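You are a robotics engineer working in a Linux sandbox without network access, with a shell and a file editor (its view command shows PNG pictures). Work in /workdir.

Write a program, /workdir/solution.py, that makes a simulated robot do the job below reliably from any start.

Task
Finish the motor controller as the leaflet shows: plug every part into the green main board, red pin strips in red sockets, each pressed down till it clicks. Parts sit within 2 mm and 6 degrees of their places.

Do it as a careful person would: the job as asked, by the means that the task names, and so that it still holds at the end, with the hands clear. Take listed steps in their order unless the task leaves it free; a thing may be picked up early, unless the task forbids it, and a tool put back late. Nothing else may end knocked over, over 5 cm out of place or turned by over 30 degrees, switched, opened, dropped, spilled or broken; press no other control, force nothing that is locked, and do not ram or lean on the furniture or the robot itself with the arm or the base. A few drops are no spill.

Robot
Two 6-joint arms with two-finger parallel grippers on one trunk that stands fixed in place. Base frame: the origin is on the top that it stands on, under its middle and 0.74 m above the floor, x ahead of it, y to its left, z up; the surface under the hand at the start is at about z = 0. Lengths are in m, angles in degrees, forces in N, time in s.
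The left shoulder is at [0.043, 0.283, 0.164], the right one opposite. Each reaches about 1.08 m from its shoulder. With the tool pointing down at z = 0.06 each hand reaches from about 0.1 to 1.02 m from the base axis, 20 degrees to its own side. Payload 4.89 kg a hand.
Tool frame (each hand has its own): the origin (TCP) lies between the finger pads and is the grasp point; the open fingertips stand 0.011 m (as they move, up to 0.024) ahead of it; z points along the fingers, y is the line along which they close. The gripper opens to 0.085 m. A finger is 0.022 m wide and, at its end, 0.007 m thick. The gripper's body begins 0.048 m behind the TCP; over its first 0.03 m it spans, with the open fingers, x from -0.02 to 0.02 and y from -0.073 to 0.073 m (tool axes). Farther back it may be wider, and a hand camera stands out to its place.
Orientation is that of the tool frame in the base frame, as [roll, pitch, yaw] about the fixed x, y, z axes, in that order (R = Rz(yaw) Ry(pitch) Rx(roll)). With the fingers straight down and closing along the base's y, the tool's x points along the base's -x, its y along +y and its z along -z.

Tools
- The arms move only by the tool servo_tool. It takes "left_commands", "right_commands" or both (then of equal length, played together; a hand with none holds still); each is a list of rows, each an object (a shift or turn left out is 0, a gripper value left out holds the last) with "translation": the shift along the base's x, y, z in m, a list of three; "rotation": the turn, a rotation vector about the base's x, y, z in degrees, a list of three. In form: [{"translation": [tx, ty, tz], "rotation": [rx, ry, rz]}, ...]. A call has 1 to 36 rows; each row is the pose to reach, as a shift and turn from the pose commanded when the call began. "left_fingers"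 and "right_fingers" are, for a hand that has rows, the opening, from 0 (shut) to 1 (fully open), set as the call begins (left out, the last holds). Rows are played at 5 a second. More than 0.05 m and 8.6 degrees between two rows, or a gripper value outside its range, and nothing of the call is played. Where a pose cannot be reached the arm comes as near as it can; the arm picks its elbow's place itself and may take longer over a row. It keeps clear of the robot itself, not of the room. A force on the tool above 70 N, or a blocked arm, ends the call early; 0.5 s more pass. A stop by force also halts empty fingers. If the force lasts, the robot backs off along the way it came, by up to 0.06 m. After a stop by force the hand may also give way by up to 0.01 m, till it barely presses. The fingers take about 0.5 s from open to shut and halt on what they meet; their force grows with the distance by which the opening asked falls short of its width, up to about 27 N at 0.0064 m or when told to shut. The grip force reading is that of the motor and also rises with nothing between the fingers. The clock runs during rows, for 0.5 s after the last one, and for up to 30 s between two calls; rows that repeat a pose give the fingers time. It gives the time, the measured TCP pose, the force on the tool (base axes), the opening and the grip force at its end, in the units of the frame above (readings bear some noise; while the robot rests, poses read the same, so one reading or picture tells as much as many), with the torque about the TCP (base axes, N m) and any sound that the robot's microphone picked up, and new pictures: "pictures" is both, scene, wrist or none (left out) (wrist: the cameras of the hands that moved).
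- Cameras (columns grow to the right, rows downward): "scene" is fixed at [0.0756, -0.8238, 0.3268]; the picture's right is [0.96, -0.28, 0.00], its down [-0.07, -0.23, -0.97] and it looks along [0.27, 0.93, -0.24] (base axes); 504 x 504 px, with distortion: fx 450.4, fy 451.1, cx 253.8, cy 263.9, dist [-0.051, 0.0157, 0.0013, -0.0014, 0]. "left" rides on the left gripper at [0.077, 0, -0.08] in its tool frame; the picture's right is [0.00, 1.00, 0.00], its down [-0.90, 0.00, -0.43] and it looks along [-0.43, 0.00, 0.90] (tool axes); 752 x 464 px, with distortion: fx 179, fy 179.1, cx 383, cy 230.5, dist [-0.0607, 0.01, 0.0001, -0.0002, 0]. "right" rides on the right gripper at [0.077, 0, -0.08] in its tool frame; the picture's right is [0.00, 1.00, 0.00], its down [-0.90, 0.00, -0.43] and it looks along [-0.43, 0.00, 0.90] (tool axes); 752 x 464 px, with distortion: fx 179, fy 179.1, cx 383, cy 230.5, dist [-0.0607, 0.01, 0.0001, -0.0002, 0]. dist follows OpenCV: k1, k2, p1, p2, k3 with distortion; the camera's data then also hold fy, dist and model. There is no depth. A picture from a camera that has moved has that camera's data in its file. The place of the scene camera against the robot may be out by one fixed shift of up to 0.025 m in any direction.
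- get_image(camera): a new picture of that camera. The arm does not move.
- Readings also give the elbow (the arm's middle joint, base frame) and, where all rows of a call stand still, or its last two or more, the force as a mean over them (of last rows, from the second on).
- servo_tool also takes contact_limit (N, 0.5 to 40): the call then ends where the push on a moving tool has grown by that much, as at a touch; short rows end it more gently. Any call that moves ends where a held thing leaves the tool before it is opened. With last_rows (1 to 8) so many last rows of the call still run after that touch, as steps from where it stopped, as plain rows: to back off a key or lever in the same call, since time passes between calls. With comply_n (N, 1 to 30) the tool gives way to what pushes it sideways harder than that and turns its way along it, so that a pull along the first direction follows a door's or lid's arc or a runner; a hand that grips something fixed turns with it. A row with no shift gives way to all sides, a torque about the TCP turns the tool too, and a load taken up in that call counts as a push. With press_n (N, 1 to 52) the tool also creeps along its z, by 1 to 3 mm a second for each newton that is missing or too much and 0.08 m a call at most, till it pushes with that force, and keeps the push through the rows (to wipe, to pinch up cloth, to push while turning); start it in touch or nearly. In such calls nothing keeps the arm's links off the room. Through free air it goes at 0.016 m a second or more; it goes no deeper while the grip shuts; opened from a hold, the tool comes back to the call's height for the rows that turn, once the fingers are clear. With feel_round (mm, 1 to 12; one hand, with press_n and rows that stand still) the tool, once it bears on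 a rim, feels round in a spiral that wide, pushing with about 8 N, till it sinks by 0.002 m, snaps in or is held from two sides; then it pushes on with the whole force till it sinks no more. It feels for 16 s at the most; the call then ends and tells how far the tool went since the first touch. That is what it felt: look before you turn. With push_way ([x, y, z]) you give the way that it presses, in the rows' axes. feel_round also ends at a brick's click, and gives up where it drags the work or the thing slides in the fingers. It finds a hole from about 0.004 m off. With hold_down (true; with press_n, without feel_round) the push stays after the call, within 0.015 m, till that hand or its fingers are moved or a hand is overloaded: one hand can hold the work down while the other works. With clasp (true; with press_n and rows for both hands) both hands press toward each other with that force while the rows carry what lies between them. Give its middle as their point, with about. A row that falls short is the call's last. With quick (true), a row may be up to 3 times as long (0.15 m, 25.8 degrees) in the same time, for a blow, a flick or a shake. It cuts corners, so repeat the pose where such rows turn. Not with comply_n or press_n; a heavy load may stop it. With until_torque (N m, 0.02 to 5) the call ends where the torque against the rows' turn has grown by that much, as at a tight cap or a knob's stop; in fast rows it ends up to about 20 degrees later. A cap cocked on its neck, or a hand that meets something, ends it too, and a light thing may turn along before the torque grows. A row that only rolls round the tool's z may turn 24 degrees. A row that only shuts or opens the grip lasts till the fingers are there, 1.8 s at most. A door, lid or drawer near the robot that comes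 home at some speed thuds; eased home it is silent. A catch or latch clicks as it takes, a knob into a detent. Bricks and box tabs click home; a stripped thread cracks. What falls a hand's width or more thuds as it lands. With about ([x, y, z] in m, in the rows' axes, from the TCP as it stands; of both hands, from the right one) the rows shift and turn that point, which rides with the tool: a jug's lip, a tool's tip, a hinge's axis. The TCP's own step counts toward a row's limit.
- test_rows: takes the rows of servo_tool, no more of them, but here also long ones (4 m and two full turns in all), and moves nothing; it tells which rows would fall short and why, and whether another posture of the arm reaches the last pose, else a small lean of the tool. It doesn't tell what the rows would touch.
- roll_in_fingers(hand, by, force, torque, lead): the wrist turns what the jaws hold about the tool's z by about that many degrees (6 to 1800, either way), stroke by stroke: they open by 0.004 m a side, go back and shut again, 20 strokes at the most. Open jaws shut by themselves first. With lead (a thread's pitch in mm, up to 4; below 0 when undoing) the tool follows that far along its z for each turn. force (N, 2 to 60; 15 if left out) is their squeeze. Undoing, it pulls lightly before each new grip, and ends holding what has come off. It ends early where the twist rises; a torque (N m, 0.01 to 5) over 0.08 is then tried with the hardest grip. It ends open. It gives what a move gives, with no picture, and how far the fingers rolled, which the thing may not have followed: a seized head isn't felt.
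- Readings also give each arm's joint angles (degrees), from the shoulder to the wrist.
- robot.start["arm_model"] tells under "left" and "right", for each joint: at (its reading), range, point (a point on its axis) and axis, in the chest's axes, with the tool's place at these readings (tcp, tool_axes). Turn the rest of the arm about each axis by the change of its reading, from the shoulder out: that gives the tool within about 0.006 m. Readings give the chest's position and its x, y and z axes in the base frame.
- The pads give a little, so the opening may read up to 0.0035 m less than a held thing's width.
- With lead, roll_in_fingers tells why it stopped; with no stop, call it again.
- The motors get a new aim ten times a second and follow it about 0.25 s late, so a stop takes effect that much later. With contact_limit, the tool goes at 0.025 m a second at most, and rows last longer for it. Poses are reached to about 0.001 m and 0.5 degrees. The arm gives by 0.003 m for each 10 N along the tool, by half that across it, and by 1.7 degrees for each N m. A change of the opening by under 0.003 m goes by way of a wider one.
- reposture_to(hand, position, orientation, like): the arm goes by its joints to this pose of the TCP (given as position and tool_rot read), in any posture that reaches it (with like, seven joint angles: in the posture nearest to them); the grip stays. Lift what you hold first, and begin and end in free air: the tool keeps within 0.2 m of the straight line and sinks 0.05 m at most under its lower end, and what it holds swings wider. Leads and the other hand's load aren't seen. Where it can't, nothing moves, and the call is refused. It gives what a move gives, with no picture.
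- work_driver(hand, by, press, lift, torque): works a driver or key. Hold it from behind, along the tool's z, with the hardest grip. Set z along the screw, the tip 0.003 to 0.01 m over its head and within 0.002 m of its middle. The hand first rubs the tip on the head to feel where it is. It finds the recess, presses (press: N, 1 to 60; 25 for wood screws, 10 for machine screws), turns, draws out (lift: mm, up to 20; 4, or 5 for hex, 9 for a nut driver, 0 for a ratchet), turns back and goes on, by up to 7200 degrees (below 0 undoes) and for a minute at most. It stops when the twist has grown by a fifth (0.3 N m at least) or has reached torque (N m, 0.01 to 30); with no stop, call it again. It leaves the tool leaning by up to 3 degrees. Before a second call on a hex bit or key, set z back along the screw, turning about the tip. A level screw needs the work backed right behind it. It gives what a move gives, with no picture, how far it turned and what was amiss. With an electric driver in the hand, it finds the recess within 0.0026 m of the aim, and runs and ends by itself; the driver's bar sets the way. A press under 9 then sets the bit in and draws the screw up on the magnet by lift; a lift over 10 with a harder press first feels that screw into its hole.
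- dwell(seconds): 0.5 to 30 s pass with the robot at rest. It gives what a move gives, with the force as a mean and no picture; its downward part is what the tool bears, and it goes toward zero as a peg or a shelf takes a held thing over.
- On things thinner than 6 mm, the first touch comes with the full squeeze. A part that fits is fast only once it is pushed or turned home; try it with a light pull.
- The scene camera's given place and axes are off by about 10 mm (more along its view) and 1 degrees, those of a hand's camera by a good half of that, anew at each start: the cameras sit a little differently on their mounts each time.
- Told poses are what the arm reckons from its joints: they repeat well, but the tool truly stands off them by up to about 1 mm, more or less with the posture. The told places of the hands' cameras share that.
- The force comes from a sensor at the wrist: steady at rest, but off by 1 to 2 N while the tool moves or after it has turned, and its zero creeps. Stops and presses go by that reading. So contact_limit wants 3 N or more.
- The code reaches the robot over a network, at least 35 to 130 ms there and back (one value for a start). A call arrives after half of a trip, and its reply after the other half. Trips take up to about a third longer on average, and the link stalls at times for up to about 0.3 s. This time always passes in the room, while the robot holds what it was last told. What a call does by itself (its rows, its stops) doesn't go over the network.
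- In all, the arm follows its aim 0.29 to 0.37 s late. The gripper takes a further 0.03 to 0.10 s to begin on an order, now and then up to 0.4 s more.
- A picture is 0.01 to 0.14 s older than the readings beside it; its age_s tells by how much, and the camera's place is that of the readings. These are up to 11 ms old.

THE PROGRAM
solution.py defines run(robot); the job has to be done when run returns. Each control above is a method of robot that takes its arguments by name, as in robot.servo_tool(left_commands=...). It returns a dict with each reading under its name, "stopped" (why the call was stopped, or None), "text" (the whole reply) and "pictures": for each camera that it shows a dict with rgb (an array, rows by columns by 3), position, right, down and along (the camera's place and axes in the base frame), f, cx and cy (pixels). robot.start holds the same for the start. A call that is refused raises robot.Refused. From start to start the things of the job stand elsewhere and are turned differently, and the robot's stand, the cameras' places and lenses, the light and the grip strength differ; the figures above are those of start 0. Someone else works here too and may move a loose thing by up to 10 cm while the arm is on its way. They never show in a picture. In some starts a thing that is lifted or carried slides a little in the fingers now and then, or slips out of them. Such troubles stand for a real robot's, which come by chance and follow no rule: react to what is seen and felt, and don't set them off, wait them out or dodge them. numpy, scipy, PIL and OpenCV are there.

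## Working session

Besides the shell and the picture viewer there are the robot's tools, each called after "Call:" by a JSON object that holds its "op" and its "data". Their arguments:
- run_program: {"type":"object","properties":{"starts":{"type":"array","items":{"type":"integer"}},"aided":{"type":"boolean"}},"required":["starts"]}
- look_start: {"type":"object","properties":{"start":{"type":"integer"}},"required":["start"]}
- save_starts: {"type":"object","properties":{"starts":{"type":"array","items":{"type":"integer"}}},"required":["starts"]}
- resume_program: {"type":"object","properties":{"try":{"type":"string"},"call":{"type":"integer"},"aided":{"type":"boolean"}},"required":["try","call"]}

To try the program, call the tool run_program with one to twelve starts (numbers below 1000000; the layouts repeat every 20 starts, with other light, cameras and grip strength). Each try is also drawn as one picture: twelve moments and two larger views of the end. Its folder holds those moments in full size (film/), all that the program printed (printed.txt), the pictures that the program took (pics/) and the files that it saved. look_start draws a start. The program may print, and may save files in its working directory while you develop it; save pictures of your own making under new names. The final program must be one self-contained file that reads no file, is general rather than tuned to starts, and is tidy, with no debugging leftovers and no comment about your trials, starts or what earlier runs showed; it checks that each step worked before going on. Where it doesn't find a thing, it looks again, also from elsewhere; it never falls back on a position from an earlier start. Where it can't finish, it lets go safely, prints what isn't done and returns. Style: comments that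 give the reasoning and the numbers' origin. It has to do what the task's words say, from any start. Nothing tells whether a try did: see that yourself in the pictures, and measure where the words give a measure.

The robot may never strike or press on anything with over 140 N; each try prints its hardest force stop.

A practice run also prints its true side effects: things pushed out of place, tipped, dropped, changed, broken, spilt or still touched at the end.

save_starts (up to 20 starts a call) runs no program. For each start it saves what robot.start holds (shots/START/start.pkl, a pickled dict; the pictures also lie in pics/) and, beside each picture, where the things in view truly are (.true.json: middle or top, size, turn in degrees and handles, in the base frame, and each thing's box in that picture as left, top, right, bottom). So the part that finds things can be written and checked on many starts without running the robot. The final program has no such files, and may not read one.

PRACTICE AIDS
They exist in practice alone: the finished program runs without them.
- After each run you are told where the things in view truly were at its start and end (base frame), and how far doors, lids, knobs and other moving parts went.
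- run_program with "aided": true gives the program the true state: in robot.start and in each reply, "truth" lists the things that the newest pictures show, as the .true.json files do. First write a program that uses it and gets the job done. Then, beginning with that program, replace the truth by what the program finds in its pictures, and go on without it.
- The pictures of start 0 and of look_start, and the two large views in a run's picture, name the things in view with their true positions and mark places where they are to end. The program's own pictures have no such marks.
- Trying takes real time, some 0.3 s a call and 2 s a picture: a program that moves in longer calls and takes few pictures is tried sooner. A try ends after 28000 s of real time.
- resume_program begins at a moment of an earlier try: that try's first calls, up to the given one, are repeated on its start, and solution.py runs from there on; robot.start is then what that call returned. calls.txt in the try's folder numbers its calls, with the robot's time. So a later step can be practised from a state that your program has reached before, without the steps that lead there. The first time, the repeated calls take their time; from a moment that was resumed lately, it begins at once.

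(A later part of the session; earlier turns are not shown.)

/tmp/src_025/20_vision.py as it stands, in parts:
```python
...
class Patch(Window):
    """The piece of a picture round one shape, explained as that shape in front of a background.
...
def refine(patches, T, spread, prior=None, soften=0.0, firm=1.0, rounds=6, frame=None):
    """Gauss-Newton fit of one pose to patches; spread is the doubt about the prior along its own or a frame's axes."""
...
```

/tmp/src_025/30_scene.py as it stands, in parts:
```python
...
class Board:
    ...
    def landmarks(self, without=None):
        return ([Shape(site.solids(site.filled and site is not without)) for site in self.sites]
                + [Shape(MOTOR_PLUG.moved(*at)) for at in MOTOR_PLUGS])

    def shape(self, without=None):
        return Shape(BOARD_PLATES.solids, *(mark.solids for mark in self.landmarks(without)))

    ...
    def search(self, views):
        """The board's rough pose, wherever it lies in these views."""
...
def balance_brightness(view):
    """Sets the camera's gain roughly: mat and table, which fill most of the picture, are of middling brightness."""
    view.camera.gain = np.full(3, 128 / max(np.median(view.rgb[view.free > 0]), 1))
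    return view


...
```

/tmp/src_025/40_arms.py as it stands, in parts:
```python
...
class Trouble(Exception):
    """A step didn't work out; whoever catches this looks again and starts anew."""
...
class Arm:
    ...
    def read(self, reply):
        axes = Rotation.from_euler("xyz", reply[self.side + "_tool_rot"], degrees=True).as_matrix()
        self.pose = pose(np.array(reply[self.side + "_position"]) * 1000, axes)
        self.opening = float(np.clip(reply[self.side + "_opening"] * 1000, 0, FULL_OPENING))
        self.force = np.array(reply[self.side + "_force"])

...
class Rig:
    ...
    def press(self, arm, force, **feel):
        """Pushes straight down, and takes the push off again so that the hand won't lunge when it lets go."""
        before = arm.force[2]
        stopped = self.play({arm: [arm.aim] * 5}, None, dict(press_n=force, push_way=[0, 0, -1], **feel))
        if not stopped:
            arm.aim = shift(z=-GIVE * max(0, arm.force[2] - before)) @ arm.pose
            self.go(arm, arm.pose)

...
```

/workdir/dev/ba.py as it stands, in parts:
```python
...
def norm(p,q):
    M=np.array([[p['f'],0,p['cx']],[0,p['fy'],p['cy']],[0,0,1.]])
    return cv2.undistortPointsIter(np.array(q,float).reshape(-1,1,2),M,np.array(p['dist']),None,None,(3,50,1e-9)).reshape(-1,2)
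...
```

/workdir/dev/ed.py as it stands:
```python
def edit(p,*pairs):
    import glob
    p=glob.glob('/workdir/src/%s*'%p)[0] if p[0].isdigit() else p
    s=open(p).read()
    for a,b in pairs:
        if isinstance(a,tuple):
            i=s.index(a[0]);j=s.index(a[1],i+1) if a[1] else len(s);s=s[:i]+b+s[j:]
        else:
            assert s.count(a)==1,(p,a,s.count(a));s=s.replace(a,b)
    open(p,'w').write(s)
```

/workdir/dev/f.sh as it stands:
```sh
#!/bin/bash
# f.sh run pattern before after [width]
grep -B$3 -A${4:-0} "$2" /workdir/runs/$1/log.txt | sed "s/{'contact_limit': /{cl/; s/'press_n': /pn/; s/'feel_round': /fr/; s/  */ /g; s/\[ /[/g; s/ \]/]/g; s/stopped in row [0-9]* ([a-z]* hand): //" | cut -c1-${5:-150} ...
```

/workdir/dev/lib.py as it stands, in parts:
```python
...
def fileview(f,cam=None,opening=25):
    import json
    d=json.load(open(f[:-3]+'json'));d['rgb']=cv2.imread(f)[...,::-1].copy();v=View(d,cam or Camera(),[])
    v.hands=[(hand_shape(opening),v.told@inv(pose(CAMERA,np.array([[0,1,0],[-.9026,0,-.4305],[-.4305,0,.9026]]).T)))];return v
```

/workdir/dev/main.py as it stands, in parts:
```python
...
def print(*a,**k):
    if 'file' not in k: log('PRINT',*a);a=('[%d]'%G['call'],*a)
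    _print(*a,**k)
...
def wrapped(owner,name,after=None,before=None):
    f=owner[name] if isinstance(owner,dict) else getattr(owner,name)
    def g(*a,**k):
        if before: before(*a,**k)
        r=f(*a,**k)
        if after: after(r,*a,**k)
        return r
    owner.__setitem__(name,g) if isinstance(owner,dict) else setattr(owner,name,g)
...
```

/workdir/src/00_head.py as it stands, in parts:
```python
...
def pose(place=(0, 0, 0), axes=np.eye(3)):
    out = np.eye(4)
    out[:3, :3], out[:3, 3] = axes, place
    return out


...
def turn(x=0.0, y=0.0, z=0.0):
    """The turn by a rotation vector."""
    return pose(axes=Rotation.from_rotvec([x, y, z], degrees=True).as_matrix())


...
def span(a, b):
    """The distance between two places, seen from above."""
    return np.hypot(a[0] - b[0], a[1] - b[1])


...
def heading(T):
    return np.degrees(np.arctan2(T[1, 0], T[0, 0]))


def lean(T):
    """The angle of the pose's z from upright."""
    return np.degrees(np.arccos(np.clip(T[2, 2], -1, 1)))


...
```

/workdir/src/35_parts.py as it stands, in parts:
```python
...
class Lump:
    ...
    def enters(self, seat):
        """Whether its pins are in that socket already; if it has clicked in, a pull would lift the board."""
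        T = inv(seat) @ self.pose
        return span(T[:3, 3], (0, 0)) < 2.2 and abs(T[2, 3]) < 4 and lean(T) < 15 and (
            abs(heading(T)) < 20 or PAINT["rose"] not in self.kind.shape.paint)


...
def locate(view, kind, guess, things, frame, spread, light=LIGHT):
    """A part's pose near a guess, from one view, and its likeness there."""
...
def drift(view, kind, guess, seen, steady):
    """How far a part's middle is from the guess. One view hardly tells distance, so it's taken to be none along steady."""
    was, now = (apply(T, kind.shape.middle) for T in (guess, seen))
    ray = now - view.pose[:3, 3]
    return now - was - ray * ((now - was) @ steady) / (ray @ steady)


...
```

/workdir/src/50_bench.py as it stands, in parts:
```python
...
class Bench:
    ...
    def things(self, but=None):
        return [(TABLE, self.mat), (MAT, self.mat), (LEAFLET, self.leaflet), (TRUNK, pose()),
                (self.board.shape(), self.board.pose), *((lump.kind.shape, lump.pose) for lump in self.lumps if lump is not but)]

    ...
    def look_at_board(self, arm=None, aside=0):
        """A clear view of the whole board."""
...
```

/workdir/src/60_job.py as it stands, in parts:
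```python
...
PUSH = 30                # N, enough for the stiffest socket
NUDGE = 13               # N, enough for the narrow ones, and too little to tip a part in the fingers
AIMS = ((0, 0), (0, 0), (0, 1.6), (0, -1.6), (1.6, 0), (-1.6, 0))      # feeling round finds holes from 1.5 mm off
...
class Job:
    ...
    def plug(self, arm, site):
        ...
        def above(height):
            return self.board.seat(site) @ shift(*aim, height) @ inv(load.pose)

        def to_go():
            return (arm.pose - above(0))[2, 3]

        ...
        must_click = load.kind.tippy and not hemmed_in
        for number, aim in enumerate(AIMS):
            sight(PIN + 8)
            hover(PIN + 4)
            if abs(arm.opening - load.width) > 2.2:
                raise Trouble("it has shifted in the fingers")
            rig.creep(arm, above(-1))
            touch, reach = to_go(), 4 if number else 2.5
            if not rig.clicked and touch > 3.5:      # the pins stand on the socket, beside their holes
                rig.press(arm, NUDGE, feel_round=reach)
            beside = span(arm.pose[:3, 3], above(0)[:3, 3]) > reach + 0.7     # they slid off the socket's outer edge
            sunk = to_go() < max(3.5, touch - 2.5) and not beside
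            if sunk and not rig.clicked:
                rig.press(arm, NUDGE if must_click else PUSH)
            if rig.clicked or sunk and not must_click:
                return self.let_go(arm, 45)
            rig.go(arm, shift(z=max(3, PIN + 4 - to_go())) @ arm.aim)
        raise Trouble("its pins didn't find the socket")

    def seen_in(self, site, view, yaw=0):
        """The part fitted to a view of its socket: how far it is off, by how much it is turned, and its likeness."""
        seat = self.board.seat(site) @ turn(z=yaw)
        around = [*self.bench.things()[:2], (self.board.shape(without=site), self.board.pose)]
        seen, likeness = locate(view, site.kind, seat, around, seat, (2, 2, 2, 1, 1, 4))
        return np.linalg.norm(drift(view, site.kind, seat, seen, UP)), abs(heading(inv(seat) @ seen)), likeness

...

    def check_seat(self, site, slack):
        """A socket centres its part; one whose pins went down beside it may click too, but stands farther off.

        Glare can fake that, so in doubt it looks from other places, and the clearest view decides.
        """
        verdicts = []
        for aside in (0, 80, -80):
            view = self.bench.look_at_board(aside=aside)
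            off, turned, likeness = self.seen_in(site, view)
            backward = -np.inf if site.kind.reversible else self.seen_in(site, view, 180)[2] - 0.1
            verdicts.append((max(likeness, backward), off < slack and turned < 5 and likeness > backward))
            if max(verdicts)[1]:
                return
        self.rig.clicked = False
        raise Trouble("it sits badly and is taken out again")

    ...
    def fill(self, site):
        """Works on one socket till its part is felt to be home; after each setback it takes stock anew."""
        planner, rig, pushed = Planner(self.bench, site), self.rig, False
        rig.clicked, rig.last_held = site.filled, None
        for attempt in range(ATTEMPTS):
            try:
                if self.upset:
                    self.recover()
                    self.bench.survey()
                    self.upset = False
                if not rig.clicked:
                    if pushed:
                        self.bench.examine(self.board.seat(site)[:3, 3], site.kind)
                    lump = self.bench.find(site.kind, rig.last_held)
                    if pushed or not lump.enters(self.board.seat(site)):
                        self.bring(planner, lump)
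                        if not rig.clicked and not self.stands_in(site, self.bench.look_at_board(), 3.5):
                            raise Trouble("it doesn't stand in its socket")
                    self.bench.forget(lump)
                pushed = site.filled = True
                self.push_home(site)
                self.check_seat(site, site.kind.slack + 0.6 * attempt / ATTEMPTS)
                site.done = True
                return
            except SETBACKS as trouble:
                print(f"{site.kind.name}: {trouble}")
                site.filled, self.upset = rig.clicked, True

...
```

```bash
cd /workdir; cat > /tmp/e.py <<'E'
exec(open('dev/ed.py').read())
edit('35',('''abs(heading(T)) < 20 or PAINT["rose"] not in self.kind.shape.paint)''','''abs(heading(T)) < 20 or self.kind.reversible or self.kind.hides_yaw)'''))
edit('60',("# N, enough for the narrow ones, and too little to tip a part in the fingers","# N, enough for most, and too little to shift a part in the fingers"),
(("            if not rig.clicked and touch > 3.5:","            if rig.clicked or sunk"),'''            if not rig.clicked:      # after an early touch the pins stand on the socket, beside their holes
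                rig.press(arm, NUDGE, **(dict(feel_round=reach) if touch > 3.5 else {}))
            beside = span(arm.pose[:3, 3], above(0)[:3, 3]) > reach + 0.7     # they slid off the socket's outer edge
            sunk = to_go() < max(3.5, touch - 2.5) and not beside
'''),
(("    def seen_in","    def check_seat"),'''    def seen_in(self, site, view):
        """The part fitted to a view of its socket, either way round: its likeness, and how far it is off and turned."""
        kind, seat, fits = site.kind, self.board.seat(site), []
        around = [*self.bench.things()[:2], (self.board.shape(without=site), self.board.pose)]
        for yaw, doubt in ((0, 0), (180, 0.03))[:2 - kind.reversible]:      # the relay's print alone makes up 0.1
            guess = seat @ turn(z=yaw)
            seen, likeness = locate(view, kind, guess, around, guess, (2, 2, 2, 1, 1, 4))
            fits.append((likeness - doubt, np.linalg.norm(drift(view, kind, guess, seen, UP)), abs(heading(inv(seat) @ seen))))
        return max(fits)

    def stands_in(self, site, view, slack):
        likeness, off, turned = self.seen_in(site, view)
        return off < slack and turned < 90 and likeness > -0.8       # over an empty socket it is below -0.9

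'''),
(("            view = self.bench.look_at_board(aside=aside)","            if max(verdicts)"),'''            likeness, off, turned = self.seen_in(site, self.bench.look_at_board(aside=aside))
            verdicts.append((likeness, off < slack and turned < 5))
'''),
('''raise Trouble("it doesn't stand in its socket")''','''raise Trouble("it doesn't stand right in its socket")'''))
E
python3 /tmp/e.py; sed -n 245,258p runs/026_start45/calls.txt | cut -c1-150; dev/f.sh 024_start27 "sits badly" 2 40 | grep -v identify | head -60
```

```text
245 440.7 s servo_tool
246 442.4 s servo_tool
247 445.9 s servo_tool
248 447.5 s servo_tool
249 448.6 s servo_tool
250 449.6 s servo_tool
251 453.3 s servo_tool
252 456.7 s servo_tool
253 456.8 s get_image
254 459.0 s servo_tool
255 459.1 s get_image
256 463.0 s servo_tool
257 466.1 s servo_tool
258 466.1 s get_image
[210 377] board [283.7 89.8 33.2] h-171.4 l0.0
[210 377] seen_in like -0.10 [-0.6 3.1 0.] [-0.6 0.1 -0.8] TRUE d[0.2 0.7 -0.7] y-171 t0 h-171 l0
[210 377] PRINT radio module: it sits badly and is taken out again
[225 394] board [283.4 90.1 33.] h-171.4 l0.1
[225 394] stock 11 mat [376.2 139.1 -0.1] h-89.1 l0.0 leaf [574. 126. 0.] h0.0 l60.0
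[232 407] for_lump Ly24/0[-6. 0. -1.] (-2.9)
[234 417] confirm like 0.46 [0.1 0.1 0.] [0. -0. -0.7] TRUE d[-0. -0.5 -0.6] y-171 t0 h-171 l0
[235 420] l {cl5} [275.1 93.6 56.5] F [0.3, 0.3, 0.3] op 32.0 
[236 421] l [275.1 93.2 56.7] F [0.1, -2.1, 1.0] op 23.9 
[238 426] r [199.6 32. 52.1] F [1.5, 2.8, -1.4] op 0.0 
[239 429] r {cl4} [200.7 32.6 46.] F [0.6, 0.5, 1.0] op 0.0 ['TOUCH']
[240 431] r {pn20} [200.1 32.2 45.5] F [-2.3, -1.0, 21.4] op 0.0 
[244 435] l [275. 93.3 63.2] F [-0.6, -0.1, -1.4] op 23.9 ['heard: pop']
[251 446] for_load Ly24/0[-6.1 0. -0.5] (-0.3)
[253 447] board [283.8 90. 33.1] h-171.3 l0.1
[255 449] board [283.6 89.9 33.2] h-171.3 l0.1
[257 453] l {cl4} [275.2 93.6 62.1] F [0.3, -0.4, 0.1] op 23.9 ['TOUCH']
[258 461] l {pn12, fr2.5} [275.2 93.5 56.7] F [0.4, -0.9, 0.9] op 23.9 ['the left tool went since the first touch: [0.0, 0.0001, -0.0046]', 'heard: sn
[261 466] l [268.8 92.4 94.8] F [0.7, 0.1, 0.0] op 0.0 
[262 467] l {cl5} [269. 92.8 72.7] F [-0.4, -0.3, 0.4] op 0.0 
[263 471] l {cl4} [269.3 92.6 63.9] F [-0.2, -0.2, 0.5] op 0.0 ['TOUCH']
[264 472] l {pn30} [269.1 92.8 62.7] F [-6.1, 6.1, 31.4] op 0.0 
[266 475] home 64.6
[268 480] board [284. 90. 33.1] h-171.4 l0.1
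[268 480] seen_in like -0.01 [-0.6 3.2 0.] [-0.7 0.1 -0.1] TRUE d[0.5 0.7 -0.7] y-171 t0 h-171 l0
[268 480] PRINT radio module: it sits badly and is taken out again
[283 497] board [283.7 89.5 33.] h-171.3 l0.2
[283 497] stock 10 mat [376. 139.8 -0.1] h-89.1 l0.0 leaf [574. 128. 0.] h0.0 l60.0
[290 510] for_lump Lx25/0[0. 1.5 0.5] (-2.8)
[292 526] confirm like 0.43 [-0.2 0.4 0.] [-0.1 -0. 0.4] TRUE d[-0.1 -0.6 -0.7] y-171 t0 h-171 l1
[293 529] l {cl5} [269. 92.1 57.6] F [-0.9, -0.1, 0.5] op 32.8 
[294 530] l [268.8 92. 57.9] F [-1.7, -0.2, 1.3] op 24.7 
[296 536] r [298.5 16.5 52.3] F [0.1, -0.1, 0.1] op 0.0 
[297 539] r {cl4} [299.3 16.5 42.7] F [-0.3, 0.2, 0.3] op 0.0 ['TOUCH']
[298 541] r {pn20} [299.4 16.4 42.3] F [-2.1, -0.3, 20.2] op 0.0 
[302 545] l [268.9 91.9 64.7] F [-0.4, -0.4, -0.4] op 24.7 ['heard: pop']
[309 556] for_load Lx25/0[0. 1.4 0.7] (-0.3)
[311 557] board [283.8 89.9 33.2] h-171.2 l0.2
[313 559] board [283.7 89.9 33.3] h-171.2 l0.2
[315 562] l {cl4} [269.1 91.4 65.1] F [-0.6, -0.1, -0.3] op 24.7 ['TOUCH']
[316 565] l {pn12, fr2.5} [269. 91.2 58.8] F [0.2, -0.5, 0.5] op 24.7 ['the left tool went since the first touch: [0.0, 0.0001, -0.0039]', 'heard: sna
[319 570] l [269. 92.8 94.9] F [0.4, -0.2, 0.3] op 0.0 
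[320 572] l {cl5} [269.2 93. 72.7] F [-0.5, -0.3, -0.3] op 0.0 
[321 575] l {cl4} [269.3 92.8 64.9] F [-0.1, -0.2, 0.3] op 0.0 ['TOUCH']
[322 576] l {pn30} [269.6 92.9 62.7] F [-6.9, 5.9, 30.9] op 0.0 
[324 579] home 64.6
[326 582] board [284.1 89.9 33.3] h-171.3 l0.0
[326 582] seen_in like -0.15 [-0.1 0.8 0.] [-0.3 -0. -0.1] TRUE d[0.6 0.6 -0.9] y-171 t1 h-171 l0
[326 582] seen_in like -0.13 [-0.3 3.1 -0.] [-0.2 -0.1 1.7] TRUE d[-0.6 -0.6 -0.9] y-171 t1 h9 l0
[326 582] FILL relay (60, -5)
[332 590] for_lump Lx23/0[0. 0. 15.] (-0.2)
[334 599] confirm like 0.69 [0.2 0. 0.] [-0.1 0.2 0.2] TRUE d[-0.4 -0.7 0.6] y135 t0 h135 l0
[335 601] l {cl5} [481.9 178. 52.9] F [-0.1, 0.1, 0.6] op 30.7 
[336 603] l [481.9 178. 52.9] F [-0.3, 0.5, 0.8] op 22.9 
[338 605] for_load Lx23/0[-0. -0.3 14.8] (-0.2)
[340 608] board [284. 89.9 32.9] h-171.3 l0.2
[342 610] board [283.9 89.7 33.3] h-171.2 l0.1
[344 614] l {cl4} [223.6 85.4 77.5] F [0.5, -0.3, 1.2] op 22.9 ['TOUCH']
[345 625] l {pn12, fr2.5} [222.8 84.4 74.5] F [0.9, -0.3, 0.6] op 22.9 ['the left tool went since the first touch: [-0.0005, -0.0011, -0.0026]', 'it s
[346 626] l {pn30} [223.3 84.4 71.5] F [-4.7, 5.4, 29.8] op 22.9 ['heard: snap']
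```

```bash
cd /workdir; cat > solution.py <<'E'
exec(open('/workdir/dev/main.py').read())
def _pre(r,b):
    for s in b.sites[:7]: s.filled=s.done=True
    b.sites[6].done=False
wrapped(Board,'__init__',_pre)
_fill=Job.fill
Job.fill=lambda j,s:_fill(j,s) if s.kind.name=='relay' else None
ROUNDS=1
E
```

```text
(no output)
```

Call:
{"op": "resume_program", "data": {"try": "026_start45", "call": 255, "aided": true}}

```text
start 45: the program ran to its end; ended at 770 s after 159 calls; force stops 0; side effects: none; picture: runs/027_start45/film.png
truly, at the start (base frame, m): green main board middle [0.372, 0.021, 0.021], turned -91.0 degrees; purple stepper driver middle [0.477, 0.267, 0.019], turned -168.0 degrees; purple stepper driver middle [0.502, 0.163, 0.019], turned -52.0 degrees; purple stepper driver middle [0.272, -0.042, 0.019], turned -154.0 degrees; purple stepper driver middle [0.468, 0.223, 0.019], turned -147.0 degrees; blue processor board middle [0.31, 0.282, 0.015], turned 11.0 degrees; black radio module middle [0.334, 0.22, 0.015], turned 142.0 degrees; black relay middle [0.552, 0.027, 0.012], turned -33.0 degrees; red blade fuse middle [0.327, -0.244, 0.01], turned -60.0 degrees; yellow blade fuse middle [0.43, -0.141, 0.029], turned -30.0 degrees; orange terminal block middle [0.494, -0.163, 0.019], turned 75.0 degrees; white buzzer middle [0.479, -0.227, 0.017], turned -85.0 degrees; motor controller leaflet middle [0.67, 0.041, 0.133], turned -90.0 degrees
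truly, at the end (base frame, m): green main board middle [0.373, 0.021, 0.021], turned -91.0 degrees; purple stepper driver middle [0.406, 0.04, 0.038], turned -91.0 degrees; purple stepper driver middle [0.405, -0.04, 0.038], turned -91.0 degrees; purple stepper driver middle [0.406, 0.08, 0.038], turned -91.0 degrees; purple stepper driver middle [0.406, 0.0, 0.038], turned -90.0 degrees; blue processor board middle [0.368, 0.07, 0.034], turned -91.0 degrees; black radio module middle [0.368, 0.007, 0.033], turned -91.0 degrees; black relay middle [0.367, -0.04, 0.043], turned -91.0 degrees; red blade fuse middle [0.327, -0.244, 0.01], turned -60.0 degrees; yellow blade fuse middle [0.428, -0.139, 0.028], turned -35.0 degrees; orange terminal block middle [0.495, -0.163, 0.019], turned 75.0 degrees; white buzzer middle [0.479, -0.227, 0.017], turned -85.0 degrees
[54] relay: it sits badly and is taken out again
[82] relay: it is stuck, and there is no room to hold down what it sticks in
[158] Not plugged in: red blade fuse, yellow blade fuse, buzzer, terminal block
```

```bash
cd /workdir; echo "exec(open('/workdir/dev/main.py').read())" > solution.py; dev/f.sh 027_start45 "sits badly" 8 60 | grep -v identify | head -64
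```

```text
[49 548] seen_in like 0.43 [-0.2 0.3 0.] [0.4 0.1 0.6] TRUE d[0.1 -1.2 0.2] y90 t0 h-90 l0
[49 548] seen_in like 0.58 [0.2 -0.3 0.] [-0.3 -0.4 0.4] TRUE d[-0.1 1.2 0.2] y90 t0 h90 l0
[51 550] board [373.7 20.9 32.8] h-90.4 l0.1
[51 550] seen_in like 0.57 [-0. 0.3 -0.] [0.5 -0.2 0.2] TRUE d[-0.1 -1.3 0.7] y90 t0 h-90 l0
[51 550] seen_in like 0.64 [-0.1 -0.3 -0.] [-0.4 -0. 0.4] TRUE d[0.1 1.3 0.7] y90 t0 h90 l0
[54 558] board [372.9 21. 33.1] h-90.1 l0.3
[54 558] seen_in like 0.42 [-0.3 0.3 0.] [0.5 -0.1 0.7] TRUE d[-0. -0.8 0.5] y90 t0 h-90 l0
[54 558] seen_in like 0.58 [0.2 -0.2 0.] [-0.5 0.2 0.6] TRUE d[0. 0.8 0.5] y90 t0 h90 l0
[54 558] PRINT relay: it sits badly and is taken out again
[69 574] board [373. 20.9 33.4] h-90.1 l0.1
[69 574] stock 12 mat [368. 20.9 -0.] h-90.5 l0.0 leaf [576. 40. 0.] h0.0 l60.0
[76 588] for_lump Lx23/0[0. 0. 15.] (-0.2)
[79 601] confirm like 0.60 [1.2 -0.8 0.] [0. 0. -1.] TRUE d[-1. -1. 2.2] y90 t0 h91 l0
[80 603] l {cl5} [369.7 -39. 70.6] F [0.2, -0.1, 0.4] op 30.8 
[81 605] l [369.7 -39.1 70.8] F [0.3, -0.4, 0.3] op 23.2 
[82 606] PRINT relay: it is stuck, and there is no room to hold down what it sticks in
[97 621] board [373.4 20.5 33.1] h-90.4 l0.1
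[97 621] stock 19 mat [368.2 21.7 -0.] h-90.5 l0.0 leaf [576. 40. 0.] h0.0 l60.0
[116 680] for_lump Rx23/0[0. 0. 15.] (-0.2)
[118 689] confirm like 0.49 [-0.1 0.2 0.] [-0. 0. -0.9] TRUE d[-1.1 -0.9 0.4] y90 t0 h91 l2
[119 691] r {cl5} [368.2 -38.9 73.] F [-0.5, -0.6, 0.1] op 30.8 
[120 692] r [368.3 -39.3 73.2] F [-0.1, -2.3, 0.6] op 23.2 
[122 697] l [337.9 111.1 52.3] F [2.1, 0.3, -0.7] op 0.0 
[123 700] l {cl4} [338.6 111.3 45.9] F [-0.2, -0.6, 0.8] op 0.0 ['TOUCH']
[124 701] l {pn20} [338.7 111.6 45.4] F [-4.5, -0.6, 21.2] op 0.0 
[132 710] r [368.6 -39.5 85.] F [-0.1, -0.4, -0.8] op 23.2 ['heard: pop']
[135 715] for_load Rx23/0[0. 0.1 15.9] (-0.2)
[137 721] board [373.3 21.1 33.4] h-90.2 l0.1
[139 723] board [373. 21.2 33.2] h-90.2 l0.1
[141 726] r {cl4} [367.9 -39.9 79.4] F [-0.3, 0.5, 0.1] op 23.2 ['TOUCH']
[142 738] r {pn13, fr2.5} [366.4 -41.6 74.9] F [0.3, -0.1, -0.4] op 23.2 ['the right tool went since the first touch: [-0.0013, -0.0019, -0.0038]', 'i
[147 751] board [373.6 21. 33.2] h-90.4 l0.1
[147 751] seen_in like 0.57 [2.2 0.4 0.] [0.2 2.2 -0.4] TRUE d[1. -1.1 2.4] y-91 t4 h-90 l0
[147 751] seen_in like 0.43 [-2.4 -0.5 0.] [-0.3 -1.4 -0.1] TRUE d[-1. 1.1 2.4] y-91 t4 h90 l0
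[148 753] l [367.7 -38.6 112.7] F [-1.8, -0.3, -0.2] op 0.0 
[149 755] l {cl5} [368.2 -39.1 90.9] F [0.1, -0.1, 0.5] op 0.0 
[150 758] l {cl4} [368.7 -38.6 84.6] F [-0.5, 0.2, 0.8] op 0.0 ['TOUCH']
[151 759] l {pn30} [368.5 -37.8 82.2] F [-5.2, 10.2, 30.8] op 0.0 ['heard: snap']
[153 761] home 81.3
[155 763] board [373.4 21. 33.4] h-90.4 l0.2
[155 763] seen_in like 0.56 [0.5 0.3 0.] [0.3 1.2 0.2] TRUE d[1. -1.1 0.2] y-91 t2 h-90 l0
[155 763] seen_in like 0.43 [-0.7 -0.3 0.] [-0.4 -0.5 0.3] TRUE d[-1. 1.1 0.2] y-91 t2 h90 l0
[158 770] PRINT Not plugged in: red blade fuse, yellow blade fuse, buzzer, terminal block
[159 770] VERDICT ['red blade fuse [-5. -323.7 -26.4] y31 t86', 'yellow blade fuse [96.7 -176.7 -8.4] y56 t3', 'buzzer [148.3 -231.7 -18.6] y6 t0', 't
[159 770] END cpu 88 s, mem 267 MB
```

Call:
{"op": "run_program", "data": {"starts": [60,64,67,68,69,71,72], "aided": true}}

```text
start 60: the program ran to its end; ended at 953 s after 494 calls; force stops 0; side effects: none; picture: runs/028_start60/film.png
truly, at the start (base frame, m): green main board middle [0.213, -0.005, 0.021], turned 88.0 degrees; purple stepper driver middle [0.218, 0.193, 0.019], turned -19.0 degrees; purple stepper driver middle [0.23, 0.122, 0.019], turned 49.0 degrees; purple stepper driver middle [0.46, 0.251, 0.019], turned 95.0 degrees; purple stepper driver middle [0.429, -0.139, 0.019], turned -72.0 degrees; blue processor board middle [0.46, 0.015, 0.015], turned 55.0 degrees; black radio module middle [0.474, 0.11, 0.015], turned 95.0 degrees; black relay middle [0.396, 0.078, 0.016], turned -180.0 degrees; red blade fuse middle [0.334, -0.159, 0.01], turned -4.0 degrees; yellow blade fuse middle [0.314, -0.339, 0.01], turned 71.0 degrees; orange terminal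 block middle [0.207, -0.314, 0.019], turned -76.0 degrees; white buzzer middle [0.327, -0.235, 0.017], turned 93.0 degrees; motor controller leaflet middle [0.62, -0.02, 0.133], turned -90.0 degrees; grey work mat middle [0.321, -0.034, 0.013], turned -89.0 degrees
truly, at the end (base frame, m): green main board middle [0.212, -0.005, 0.021], turned 89.0 degrees; purple stepper driver middle [0.179, -0.024, 0.038], turned 89.0 degrees; purple stepper driver middle [0.179, 0.016, 0.038], turned 89.0 degrees; purple stepper driver middle [0.18, 0.056, 0.038], turned 89.0 degrees; purple stepper driver middle [0.178, -0.064, 0.038], turned 89.0 degrees; blue processor board middle [0.216, -0.053, 0.034], turned 90.0 degrees; black radio module middle [0.217, 0.009, 0.033], turned 89.0 degrees; black relay middle [0.218, 0.055, 0.043], turned 89.0 degrees; red blade fuse middle [0.253, -0.063, 0.036], turned 89.0 degrees; yellow blade fuse middle [0.254, -0.021, 0.036], turned 89.0 degrees; orange terminal block middle [0.255, 0.045, 0.038], turned 90.0 degrees; white buzzer middle [0.254, 0.012, 0.036], turned -115.0 degrees
[266] relay: it doesn't stand right in its socket
[493] All parts are plugged in.

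start 64: the program ran to its end; ended at 1038 s after 544 calls; force stops 0; side effects: none; picture: runs/028_start64/film.png
truly, at the start (base frame, m): green main board middle [0.334, 0.072, 0.021], turned -91.0 degrees; purple stepper driver middle [0.467, 0.192, 0.019], turned -143.0 degrees; purple stepper driver middle [0.318, 0.276, 0.019], turned -47.0 degrees; purple stepper driver middle [0.437, 0.105, 0.019], turned 73.0 degrees; purple stepper driver middle [0.496, 0.075, 0.019], turned 70.0 degrees; blue processor board middle [0.406, 0.405, 0.015], turned 40.0 degrees; black radio module middle [0.214, 0.147, 0.015], turned -155.0 degrees; black relay middle [0.425, -0.235, 0.024], turned 15.0 degrees; red blade fuse middle [0.263, -0.068, 0.01], turned 148.0 degrees; yellow blade fuse middle [0.447, -0.154, 0.01], turned 12.0 degrees; orange terminal block middle [0.314, -0.244, 0.019], turned -54.0 degrees; white buzzer middle [0.203, 0.024, 0.017], turned 160.0 degrees; motor controller leaflet middle [0.62, 0.08, 0.133], turned -90.0 degrees; grey work mat middle [0.329, 0.072, 0.013], turned -91.0 degrees
truly, at the end (base frame, m): green main board middle [0.334, 0.072, 0.021], turned -91.0 degrees; purple stepper driver middle [0.367, 0.012, 0.038], turned -91.0 degrees; purple stepper driver middle [0.368, 0.092, 0.038], turned -91.0 degrees; purple stepper driver middle [0.367, 0.052, 0.038], turned -91.0 degrees; purple stepper driver middle [0.368, 0.132, 0.038], turned -91.0 degrees; blue processor board middle [0.33, 0.121, 0.034], turned -91.0 degrees; black radio module middle [0.329, 0.058, 0.033], turned -91.0 degrees; black relay middle [0.328, 0.012, 0.043], turned -91.0 degrees; red blade fuse middle [0.293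, 0.13, 0.036], turned 89.0 degrees; yellow blade fuse middle [0.292, 0.088, 0.036], turned -91.0 degrees; orange terminal block middle [0.292, 0.023, 0.038], turned -90.0 degrees; white buzzer middle [0.292, 0.056, 0.036], turned 88.0 degrees
[56] stepper driver: the stepper driver slipped out of the fingers
[128] stepper driver: the stepper driver slipped out of the fingers
[153] stepper driver: it no longer lies where it was
[192] stepper driver: the stepper driver slipped out of the fingers
[543] All parts are plugged in.

start 67: the program ran to its end; ended at 829 s after 441 calls; force stops 0; side effects: none; picture: runs/028_start67/film.png
truly, at the start (base frame, m): green main board middle [0.283, 0.09, 0.021], turned -171.0 degrees; purple stepper driver middle [0.418, 0.199, 0.019], turned 134.0 degrees; purple stepper driver middle [0.523, 0.446, 0.019], turned -154.0 degrees; purple stepper driver middle [0.442, 0.036, 0.019], turned 34.0 degrees; purple stepper driver middle [0.296, 0.277, 0.019], turned -67.0 degrees; blue processor board middle [0.25, 0.227, 0.015], turned -112.0 degrees; black radio module middle [0.487, 0.058, 0.015], turned 64.0 degrees; black relay middle [0.481, 0.177, 0.024], turned 135.0 degrees; red blade fuse middle [0.458, -0.185, 0.01], turned -120.0 degrees; yellow blade fuse middle [0.49, -0.116, 0.01], turned -165.0 degrees; orange terminal block middle [0.422, -0.147, 0.019], turned -3.0 degrees; white buzzer middle [0.332, -0.036, 0.017], turned -8.0 degrees; motor controller leaflet middle [0.67, 0.13, 0.133], turned -90.0 degrees; grey work mat middle [0.376, 0.139, 0.013], turned -89.0 degrees
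truly, at the end (base frame, m): green main board middle [0.284, 0.089, 0.021], turned -171.0 degrees; purple stepper driver middle [0.269, 0.054, 0.038], turned -171.0 degrees; purple stepper driver middle [0.23, 0.048, 0.038], turned -171.0 degrees; purple stepper driver middle [0.348, 0.066, 0.038], turned -171.0 degrees; purple stepper driver middle [0.309, 0.06, 0.038], turned -172.0 degrees; blue processor board middle [0.331, 0.102, 0.034], turned -172.0 degrees; black radio module middle [0.269, 0.092, 0.033], turned -171.0 degrees; black relay middle [0.224, 0.085, 0.043], turned -171.0 degrees; red blade fuse middle [0.335, 0.14, 0.036], turned 8.0 degrees; yellow blade fuse middle [0.293, 0.133, 0.036], turned 9.0 degrees; orange terminal block middle [0.228, 0.123, 0.038], turned -171.0 degrees; white buzzer middle [0.261, 0.128, 0.036], turned -172.0 degrees
[201] radio module: it doesn't stand right in its socket
[440] All parts are plugged in.

start 68: the program ran to its end; ended at 823 s after 434 calls; force stops 0; side effects: none; picture: runs/028_start68/film.png
truly, at the start (base frame, m): green main board middle [0.321, -0.001, 0.021], turned -162.0 degrees; purple stepper driver middle [0.378, 0.343, 0.019], turned 62.0 degrees; purple stepper driver middle [0.474, 0.077, 0.019], turned 19.0 degrees; purple stepper driver middle [0.517, 0.173, 0.019], turned 6.0 degrees; purple stepper driver middle [0.48, 0.354, 0.019], turned -165.0 degrees; blue processor board middle [0.565, 0.366, 0.009], turned 120.0 degrees; black radio module middle [0.367, 0.25, 0.018], turned 43.0 degrees; black relay middle [0.293, -0.228, 0.024], turned -48.0 degrees; red blade fuse middle [0.508, -0.26, 0.01], turned -44.0 degrees; yellow blade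 fuse middle [0.221, -0.146, 0.01], turned 8.0 degrees; orange terminal block middle [0.285, -0.124, 0.019], turned -38.0 degrees; white buzzer middle [0.228, -0.232, 0.017], turned 57.0 degrees; motor controller leaflet middle [0.658, 0.05, 0.133], turned -90.0 degrees; grey work mat middle [0.373, 0.03, 0.013], turned -90.0 degrees
truly, at the end (base frame, m): green main board middle [0.321, -0.001, 0.021], turned -162.0 degrees; purple stepper driver middle [0.313, -0.039, 0.038], turned -162.0 degrees; purple stepper driver middle [0.389, -0.014, 0.038], turned -162.0 degrees; purple stepper driver middle [0.275, -0.051, 0.038], turned -162.0 degrees; purple stepper driver middle [0.351, -0.026, 0.038], turned -163.0 degrees; blue processor board middle [0.366, 0.019, 0.034], turned -162.0 degrees; black radio module middle [0.307, -0.001, 0.033], turned -162.0 degrees; black relay middle [0.263, -0.014, 0.043], turned -162.0 degrees; red blade fuse middle [0.364, 0.057, 0.036], turned -160.0 degrees; yellow blade fuse middle [0.323, 0.044, 0.036], turned -162.0 degrees; orange terminal block middle [0.261, 0.023, 0.038], turned -162.0 degrees; white buzzer middle [0.292, 0.034, 0.036], turned 18.0 degrees
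[433] All parts are plugged in.

start 69: the program ran to its end; ended at 1108 s after 611 calls; force stops 0; side effects: none; picture: runs/028_start69/film.png
truly, at the start (base frame, m): green main board middle [0.413, -0.072, 0.021], turned -111.0 degrees; purple stepper driver middle [0.524, 0.234, 0.019], turned 115.0 degrees; purple stepper driver middle [0.5, 0.114, 0.019], turned -47.0 degrees; purple stepper driver middle [0.361, 0.282, 0.011], turned 13.0 degrees; purple stepper driver middle [0.48, 0.321, 0.007], turned -33.0 degrees; blue processor board middle [0.404, 0.107, 0.015], turned -60.0 degrees; black relay middle [0.285, 0.032, 0.024], turned -105.0 degrees; red blade fuse middle [0.519, -0.248, 0.01], turned -66.0 degrees; yellow blade fuse middle [0.239, -0.07, 0.01], turned -162.0 degrees; orange terminal block middle [0.207, -0.236, 0.019], turned 58.0 degrees; white buzzer middle [0.369, -0.371, 0.017], turned 161.0 degrees; motor controller leaflet middle [0.661, -0.05, 0.133], turned -90.0 degrees; grey work mat middle [0.375, -0.07, 0.013], turned -90.0 degrees
truly, at the end (base frame, m): green main board middle [0.414, -0.072, 0.021], turned -111.0 degrees; purple stepper driver middle [0.423, -0.14, 0.038], turned -111.0 degrees; purple stepper driver middle [0.452, -0.065, 0.038], turned -111.0 degrees; purple stepper driver middle [0.437, -0.102, 0.038], turned -111.0 degrees; purple stepper driver middle [0.466, -0.028, 0.038], turned -111.0 degrees; blue processor board middle [0.426, -0.025, 0.034], turned -111.0 degrees; black radio module middle [0.404, -0.083, 0.033], turned -111.0 degrees; black relay middle [0.388, -0.126, 0.043], turned -111.0 degrees; red blade fuse middle [0.395, -0.003, 0.036], turned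 -111.0 degrees; yellow blade fuse middle [0.38, -0.042, 0.036], turned 68.0 degrees; orange terminal block middle [0.357, -0.104, 0.038], turned -112.0 degrees; white buzzer middle [0.368, -0.073, 0.036], turned 69.0 degrees
[257] radio module: it doesn't click down into its socket
[326] radio module: it doesn't click down into its socket
[610] All parts are plugged in.

start 71: the program ran to its end; ended at 908 s after 487 calls; force stops 0; side effects: none; picture: runs/028_start71/film.png
truly, at the start (base frame, m): green main board middle [0.325, 0.061, 0.021], turned -81.0 degrees; purple stepper driver middle [0.294, 0.276, 0.019], turned -42.0 degrees; purple stepper driver middle [0.23, 0.294, 0.019], turned 7.0 degrees; purple stepper driver middle [0.478, 0.134, 0.019], turned 131.0 degrees; purple stepper driver middle [0.433, 0.376, 0.019], turned -179.0 degrees; blue processor board middle [0.405, 0.23, 0.015], turned 10.0 degrees; black radio module middle [0.149, -0.014, 0.015], turned -115.0 degrees; black relay middle [0.462, 0.213, 0.024], turned 78.0 degrees; red blade fuse middle [0.32, -0.176, 0.01], turned -168.0 degrees; yellow blade fuse middle [0.225, -0.169, 0.01], turned 25.0 degrees; orange terminal block middle [0.423, -0.231, 0.019], turned 89.0 degrees; white buzzer middle [0.39, -0.187, 0.017], turned 87.0 degrees; motor controller leaflet middle [0.609, 0.194, 0.133], turned -91.0 degrees; grey work mat middle [0.314, 0.101, 0.013], turned -91.0 degrees
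truly, at the end (base frame, m): green main board middle [0.324, 0.061, 0.021], turned -82.0 degrees; purple stepper driver middle [0.366, 0.007, 0.038], turned -81.0 degrees; purple stepper driver middle [0.36, 0.046, 0.038], turned -82.0 degrees; purple stepper driver middle [0.354, 0.086, 0.038], turned -82.0 degrees; purple stepper driver middle [0.348, 0.125, 0.038], turned -82.0 degrees; blue processor board middle [0.312, 0.108, 0.034], turned -81.0 degrees; black radio module middle [0.322, 0.046, 0.033], turned -81.0 degrees; black relay middle [0.329, 0.001, 0.043], turned -81.0 degrees; red blade fuse middle [0.274, 0.112, 0.036], turned 98.0 degrees; yellow blade fuse middle [0.281, 0.07, 0.036], turned 98.0 degrees; orange terminal block middle [0.29, 0.005, 0.038], turned -81.0 degrees; white buzzer middle [0.285, 0.038, 0.036], turned -82.0 degrees; motor controller leaflet middle [0.609, 0.194, 0.133], turned -91.0 degrees
[486] All parts are plugged in.

start 72: the program ran to its end; ended at 122 s after 68 calls; force stops 0; side effects: none; picture: runs/028_start72/film.png
truly, at the start (base frame, m): green main board middle [0.316, -0.033, 0.021], turned 95.0 degrees; purple stepper driver middle [0.475, 0.033, 0.019], turned -18.0 degrees; purple stepper driver middle [0.184, 0.168, 0.019], turned 164.0 degrees; purple stepper driver middle [0.234, 0.202, 0.019], turned 130.0 degrees; purple stepper driver middle [0.446, -0.058, 0.019], turned 140.0 degrees; blue processor board middle [0.419, 0.305, 0.015], turned -59.0 degrees; black radio module middle [0.419, 0.147, 0.015], turned 95.0 degrees; black relay middle [0.358, -0.314, 0.024], turned 124.0 degrees; red blade fuse middle [0.255, 0.141, 0.01], turned 65.0 degrees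; yellow blade fuse middle [0.404, -0.197, 0.01], turned 167.0 degrees; orange terminal block middle [0.413, 0.013, 0.019], turned -124.0 degrees; white buzzer middle [0.261, -0.291, 0.017], turned 37.0 degrees; motor controller leaflet middle [0.62, -0.02, 0.133], turned -90.0 degrees; grey work mat middle [0.311, 0.001, 0.013], turned -86.0 degrees
truly, at the end (base frame, m): green main board middle [0.316, -0.033, 0.021], turned 95.0 degrees; purple stepper driver middle [0.475, 0.033, 0.019], turned -18.0 degrees; purple stepper driver middle [0.184, 0.168, 0.019], turned 164.0 degrees; purple stepper driver middle [0.234, 0.202, 0.019], turned 130.0 degrees; purple stepper driver middle [0.446, -0.058, 0.019], turned 140.0 degrees; blue processor board middle [0.419, 0.305, 0.015], turned -59.0 degrees; black radio module middle [0.419, 0.147, 0.015], turned 95.0 degrees; black relay middle [0.358, -0.314, 0.024], turned 124.0 degrees; red blade fuse middle [0.255, 0.141, 0.01], turned 65.0 degrees; yellow blade fuse middle [0.404, -0.197, 0.01], turned 167.0 degrees; orange terminal block middle [0.413, 0.013, 0.019], turned -124.0 degrees; white buzzer middle [0.261, -0.291, 0.017], turned 37.0 degrees
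[16] first look: the main board wasn't found
[32] first look: the main board wasn't found
[48] first look: the main board wasn't found
[64] first look: the main board wasn't found
[67] Not plugged in: stepper driver, stepper driver, stepper driver, stepper driver, processor board, radio module, relay, red blade fuse, yellow blade fuse, buzzer, terminal block
```

```bash
cd /workdir; cat runs/028_start72/log.txt | head; ls runs/028_start72/pics | head -20 | tr '\n' ' '; cat > /tmp/t.py <<'E'
exec(open('/workdir/dev/lib.py').read())
fs=sorted(glob.glob('runs/028_start72/pics/*.png'))[3:12]
ims=[cv2.resize(cv2.imread(f),(376,232),interpolation=cv2.INTER_AREA) for f in fs]
cv2.imwrite('o.png',np.vstack([np.hstack(ims[i:i+3]) for i in (0,3,6)]))
E
python3 /tmp/t.py; dev/f.sh 028_start60 "FILL buzzer" 0 24 | grep -v identify
```

```text
[16 28] PRINT first look: the main board wasn't found
[32 57] PRINT first look: the main board wasn't found
[48 86] PRINT first look: the main board wasn't found
[64 115] PRINT first look: the main board wasn't found
[67 122] PRINT Not plugged in: stepper driver, stepper driver, stepper driver, stepper driver, processor board, radio module, relay, red blade fuse, yellow blade fuse, buzzer, terminal block
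[68 122] VERDICT ['stepper driver [157.6  37.6 -18.6] y45 t0', 'stepper driver [161.1  -2.2 -18.6] y45 t0', 'stepper driver [164.6 -42.  -18.6] y45 t0', 'stepper driver [-93.9 144.1 -18.6] y69 t0', 'processor board [ 93.8 386.3 -19.1] y-154 t0', 'radio module [ 99.2 165.6 -18.6] y0 t0', 'relay [  42.2 -341.2  -18.6] y29 t0', 'red blade fuse [-107.9  228.1  -26.4] y-30 t86', 'yellow blade fuse [  44.8 -151.7  -26.4] y72 t86', 'buzzer [ -95.4 -278.6  -18.6] y-58 t0', 'terminal block [ 59.5  -7.5 -19. ] y141 t0']
[68 122] END cpu 32 s, mem 222 MB
000_left.json 000_left.png 000_right.json 000_right.png 000_scene.json 000_scene.png 001_left.json 001_left.png 002_right.json 002_right.png 004_left.json 004_left.png 005_right.json 005_right.png 009_left.json 009_left.png 012_left.json 012_left.png 014_left.json 014_left.png [394 785] FILL buzzer (17, -42)
[400 792] for_lump Ry14/0[0. 0. 3.] (-1.0)
[402 799] confirm like 0.73 [0.5 -0. 0.] [-0. 0. 1.] TRUE d[-0. -0.6 0.5] y93 t0 h-87 l0
[403 801] r {cl5} [327.6 -234.4 41.3] F [0.0, 0.0, 0.0] op 22.0 
[404 802] r [327.6 -234.4 41.4] F [-0.6, 0.0, 0.1] op 14.0 
[406 805] for_load Ry14/0[-0. 0. 3.] (-0.2)
[408 812] l [383.1 111.8 111.6] F [-0.8, -1.5, -1.6] op 0.0 
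[422 824] yaw [1.3 0. 0.] h-2.0 l0.0
[422 824] for_load Ry14/0[-1.3 -0.1 3.] (-0.2)
[425 833] board [211.7 -4.7 33.2] h89.4 l0.1
[427 835] board [211.4 -4.6 32.9] h89.4 l0.1
[429 841] r {cl4} [253.6 11.1 60.9] F [-0.1, 0.3, -0.3] op 14.0 ['heard: snap', 'TOUCH']
[432 845] r [253.6 12.3 98.5] F [-0.4, -0.1, -0.4] op 0.0 
[433 847] r {cl5} [253.3 12. 76.9] F [-0.2, 0.2, -0.2] op 0.0 
[434 851] r {cl4} [254. 12. 68.5] F [0.3, -0.4, 0.4] op 0.0 ['TOUCH']
[435 852] r {pn30} [254.5 12.6 67.4] F [-1.0, -6.8, 28.2] op 0.0 
[437 855] home 67.0
[439 858] board [211.8 -4.2 33.3] h89.4 l0.0
[439 858] seen_in like 0.56 [-0. 0.2 0.] [-0. 0.1 1.2] TRUE d[-0.4 -0. 0.2] y-115 t0 h89 l0
[439 858] FILL terminal block (50, -42)
[445 866] for_lump Rx21/15[-0. -4.9 7.1] (-0.9)
[447 875] confirm like 0.51 [-0.2 -0.2 0.] [0. 0. 0.2] TRUE d[0.2 0.2 0.2] y-76 t0 h-76 l0
[448 878] r {cl5} [208.2 -312.9 44.4] F [0.2, 0.4, 0.1] op 28.8 
```

View /workdir/o.png

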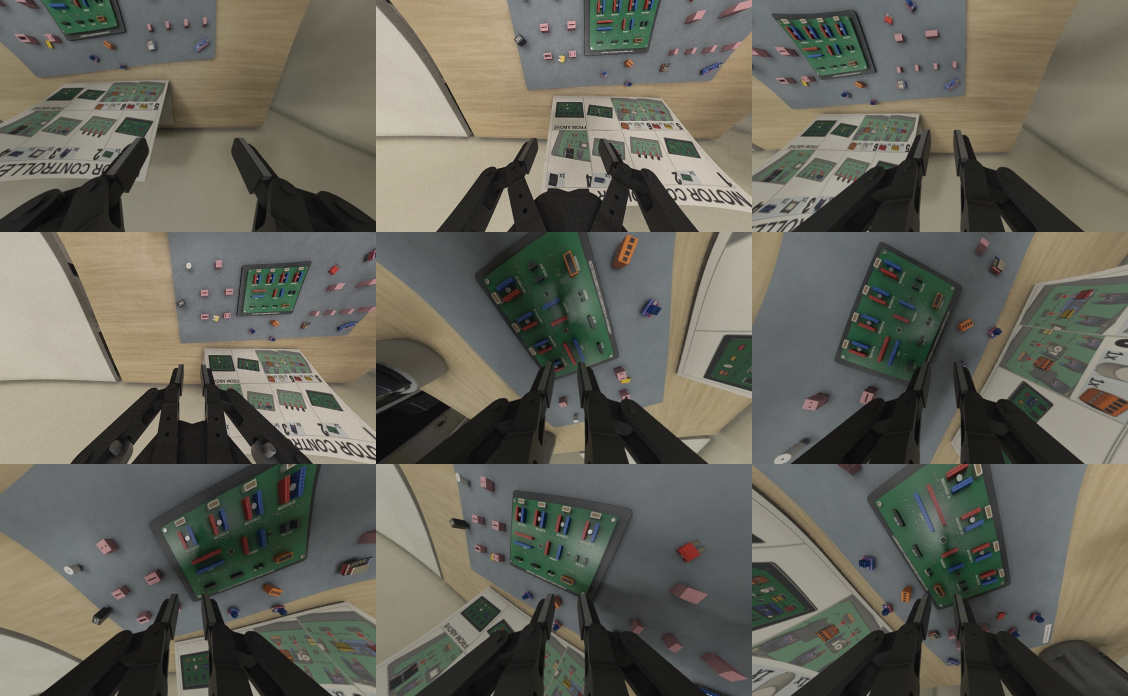

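```bash
cd /workdir; cat > /tmp/t.py <<'E'
exec(open('/workdir/dev/lib.py').read())
import json
fs=sorted(glob.glob('runs/028_start72/pics/*.png'))[7:12]
B=Board();ims=[]
print({k:v for k,v in json.load(open(fs[0][:-3]+'json')).items()})
for f in fs:
    v=balance_brightness(fileview(f));T=B.search([v]);print(v.camera.gain,T[:3,3],heading(T))
    marks=B.landmarks()
    for soften, margin, fine in ((2.0, 10, 1), (1.0, 6, 2), (0.0, 4, RAYS)):
        patches = [Patch(v, mark, T, (), margin, fine) for mark in marks]
        patches = [patch for patch in patches if patch.shown > 0.8]
        T = refine(patches, T, (10, 10, 8, 1, 1, 5), soften=soften, firm=0.03 + soften / 2).pose
        print('  ',len(patches),T[:3,3],'%.1f %.1f'%(heading(T),lean(T)))
    print('  ',np.array([p.likeness(T) for p in patches]))
E
python3 /tmp/t.py; grep -h "cal " runs/02*/log.txt | sed 's/  */ /g' | python3 -c "
import sys,re,numpy as np
A=np.array([list(map(float,re.search(r'cal \d \[(.*?)\]',l)[1].split())) for l in sys.stdin]);print(len(A),A.std(0).round(1),abs(A).max(0))"
```

```text
{'position': [0.3408, -0.0031, 0.1731], 'right': [0.9401, -0.3409, 0.0013], 'down': [-0.3082, -0.848, 0.431], 'along': [-0.1459, -0.4056, -0.9023], 'f': 179.0, 'cx': 383.0, 'cy': 230.5, 'fy': 179.1, 'dist': [-0.0607, 0.01, 0.0001, -0.0002, 0], 'model': 'radial', 'age_s': 0.044}
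[1.33 1.33 1.33] [317.5 -22.5  33.1] 92.99999999999999
   13 [319.62 -20.81  45.93] 94.3 10.3
   13 [319.99 -20.12  55.15] 94.7 4.3
   13 [319.82 -20.13  56.79] 94.7 2.3
   [ 0.67  0.59 -0.02  0.71  0.62  0.09  0.34  0.51  0.4   0.62  0.54  0.14  0.02]
[1.33 1.33 1.33] [327.5   5.   33.1] 4.5
   15 [327.63   5.37  32.19] 3.9 1.4
   15 [327.38   6.11  29.1 ] 4.0 3.0
   15 [327.67   5.5   29.75] 3.8 3.8
   [-0.42 -1.4  -0.08 -4.72 -0.49 -0.83 -0.18 -0.56 -0.27 -0.52 -0.37 -0.83 -1.18 -0.92 -2.72]
[1.33 1.33 1.33] [332.5 -55.   33.1] 3.0000000000000004
   14 [333.2  -53.22  28.53] 2.8 3.9
   14 [334.03 -51.96  25.67] 3.2 3.4
   14 [334.58 -52.58  25.72] 3.5 3.3
   [-0.84 -1.21 -5.   -1.21 -0.54 -1.44 -0.3  -0.03 -0.18 -1.09 -0.58 -0.31 -1.72 -0.15]
[1.29 1.29 1.29] [345.  -52.5  33.1] 92.99999999999999
   15 [346.5  -55.21  28.77] 92.9 2.3
   15 [347.54 -58.72  24.4 ] 93.3 3.1
   15 [347.32 -59.66  23.73] 93.3 2.5
   [-0.46 -1.03  0.21 -1.77 -1.29 -1.17 -0.35  0.25  0.17  0.14 -0.44 -0.25 -0.56 -0.54 -5.22]
[1.24 1.24 1.24] [337.5 -10.   33.1] 1.5000000000000002
   13 [338.28  -8.49  29.92] 0.6 1.5
   13 [339.13  -7.46  28.64] -0.0 4.0
   12 [340.09  -7.24  29.66] 0.1 2.5
   [-0.33 -1.32 -0.19 -1.01 -1.02 -0.1  -3.35 -0.7  -0.87 -1.14 -0.41 -0.55]
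83 [3.5 3.2 6.5 0.4 0.4 0.3] [ 8.7  8.1 20.4  0.9  1.1  0.8]
```

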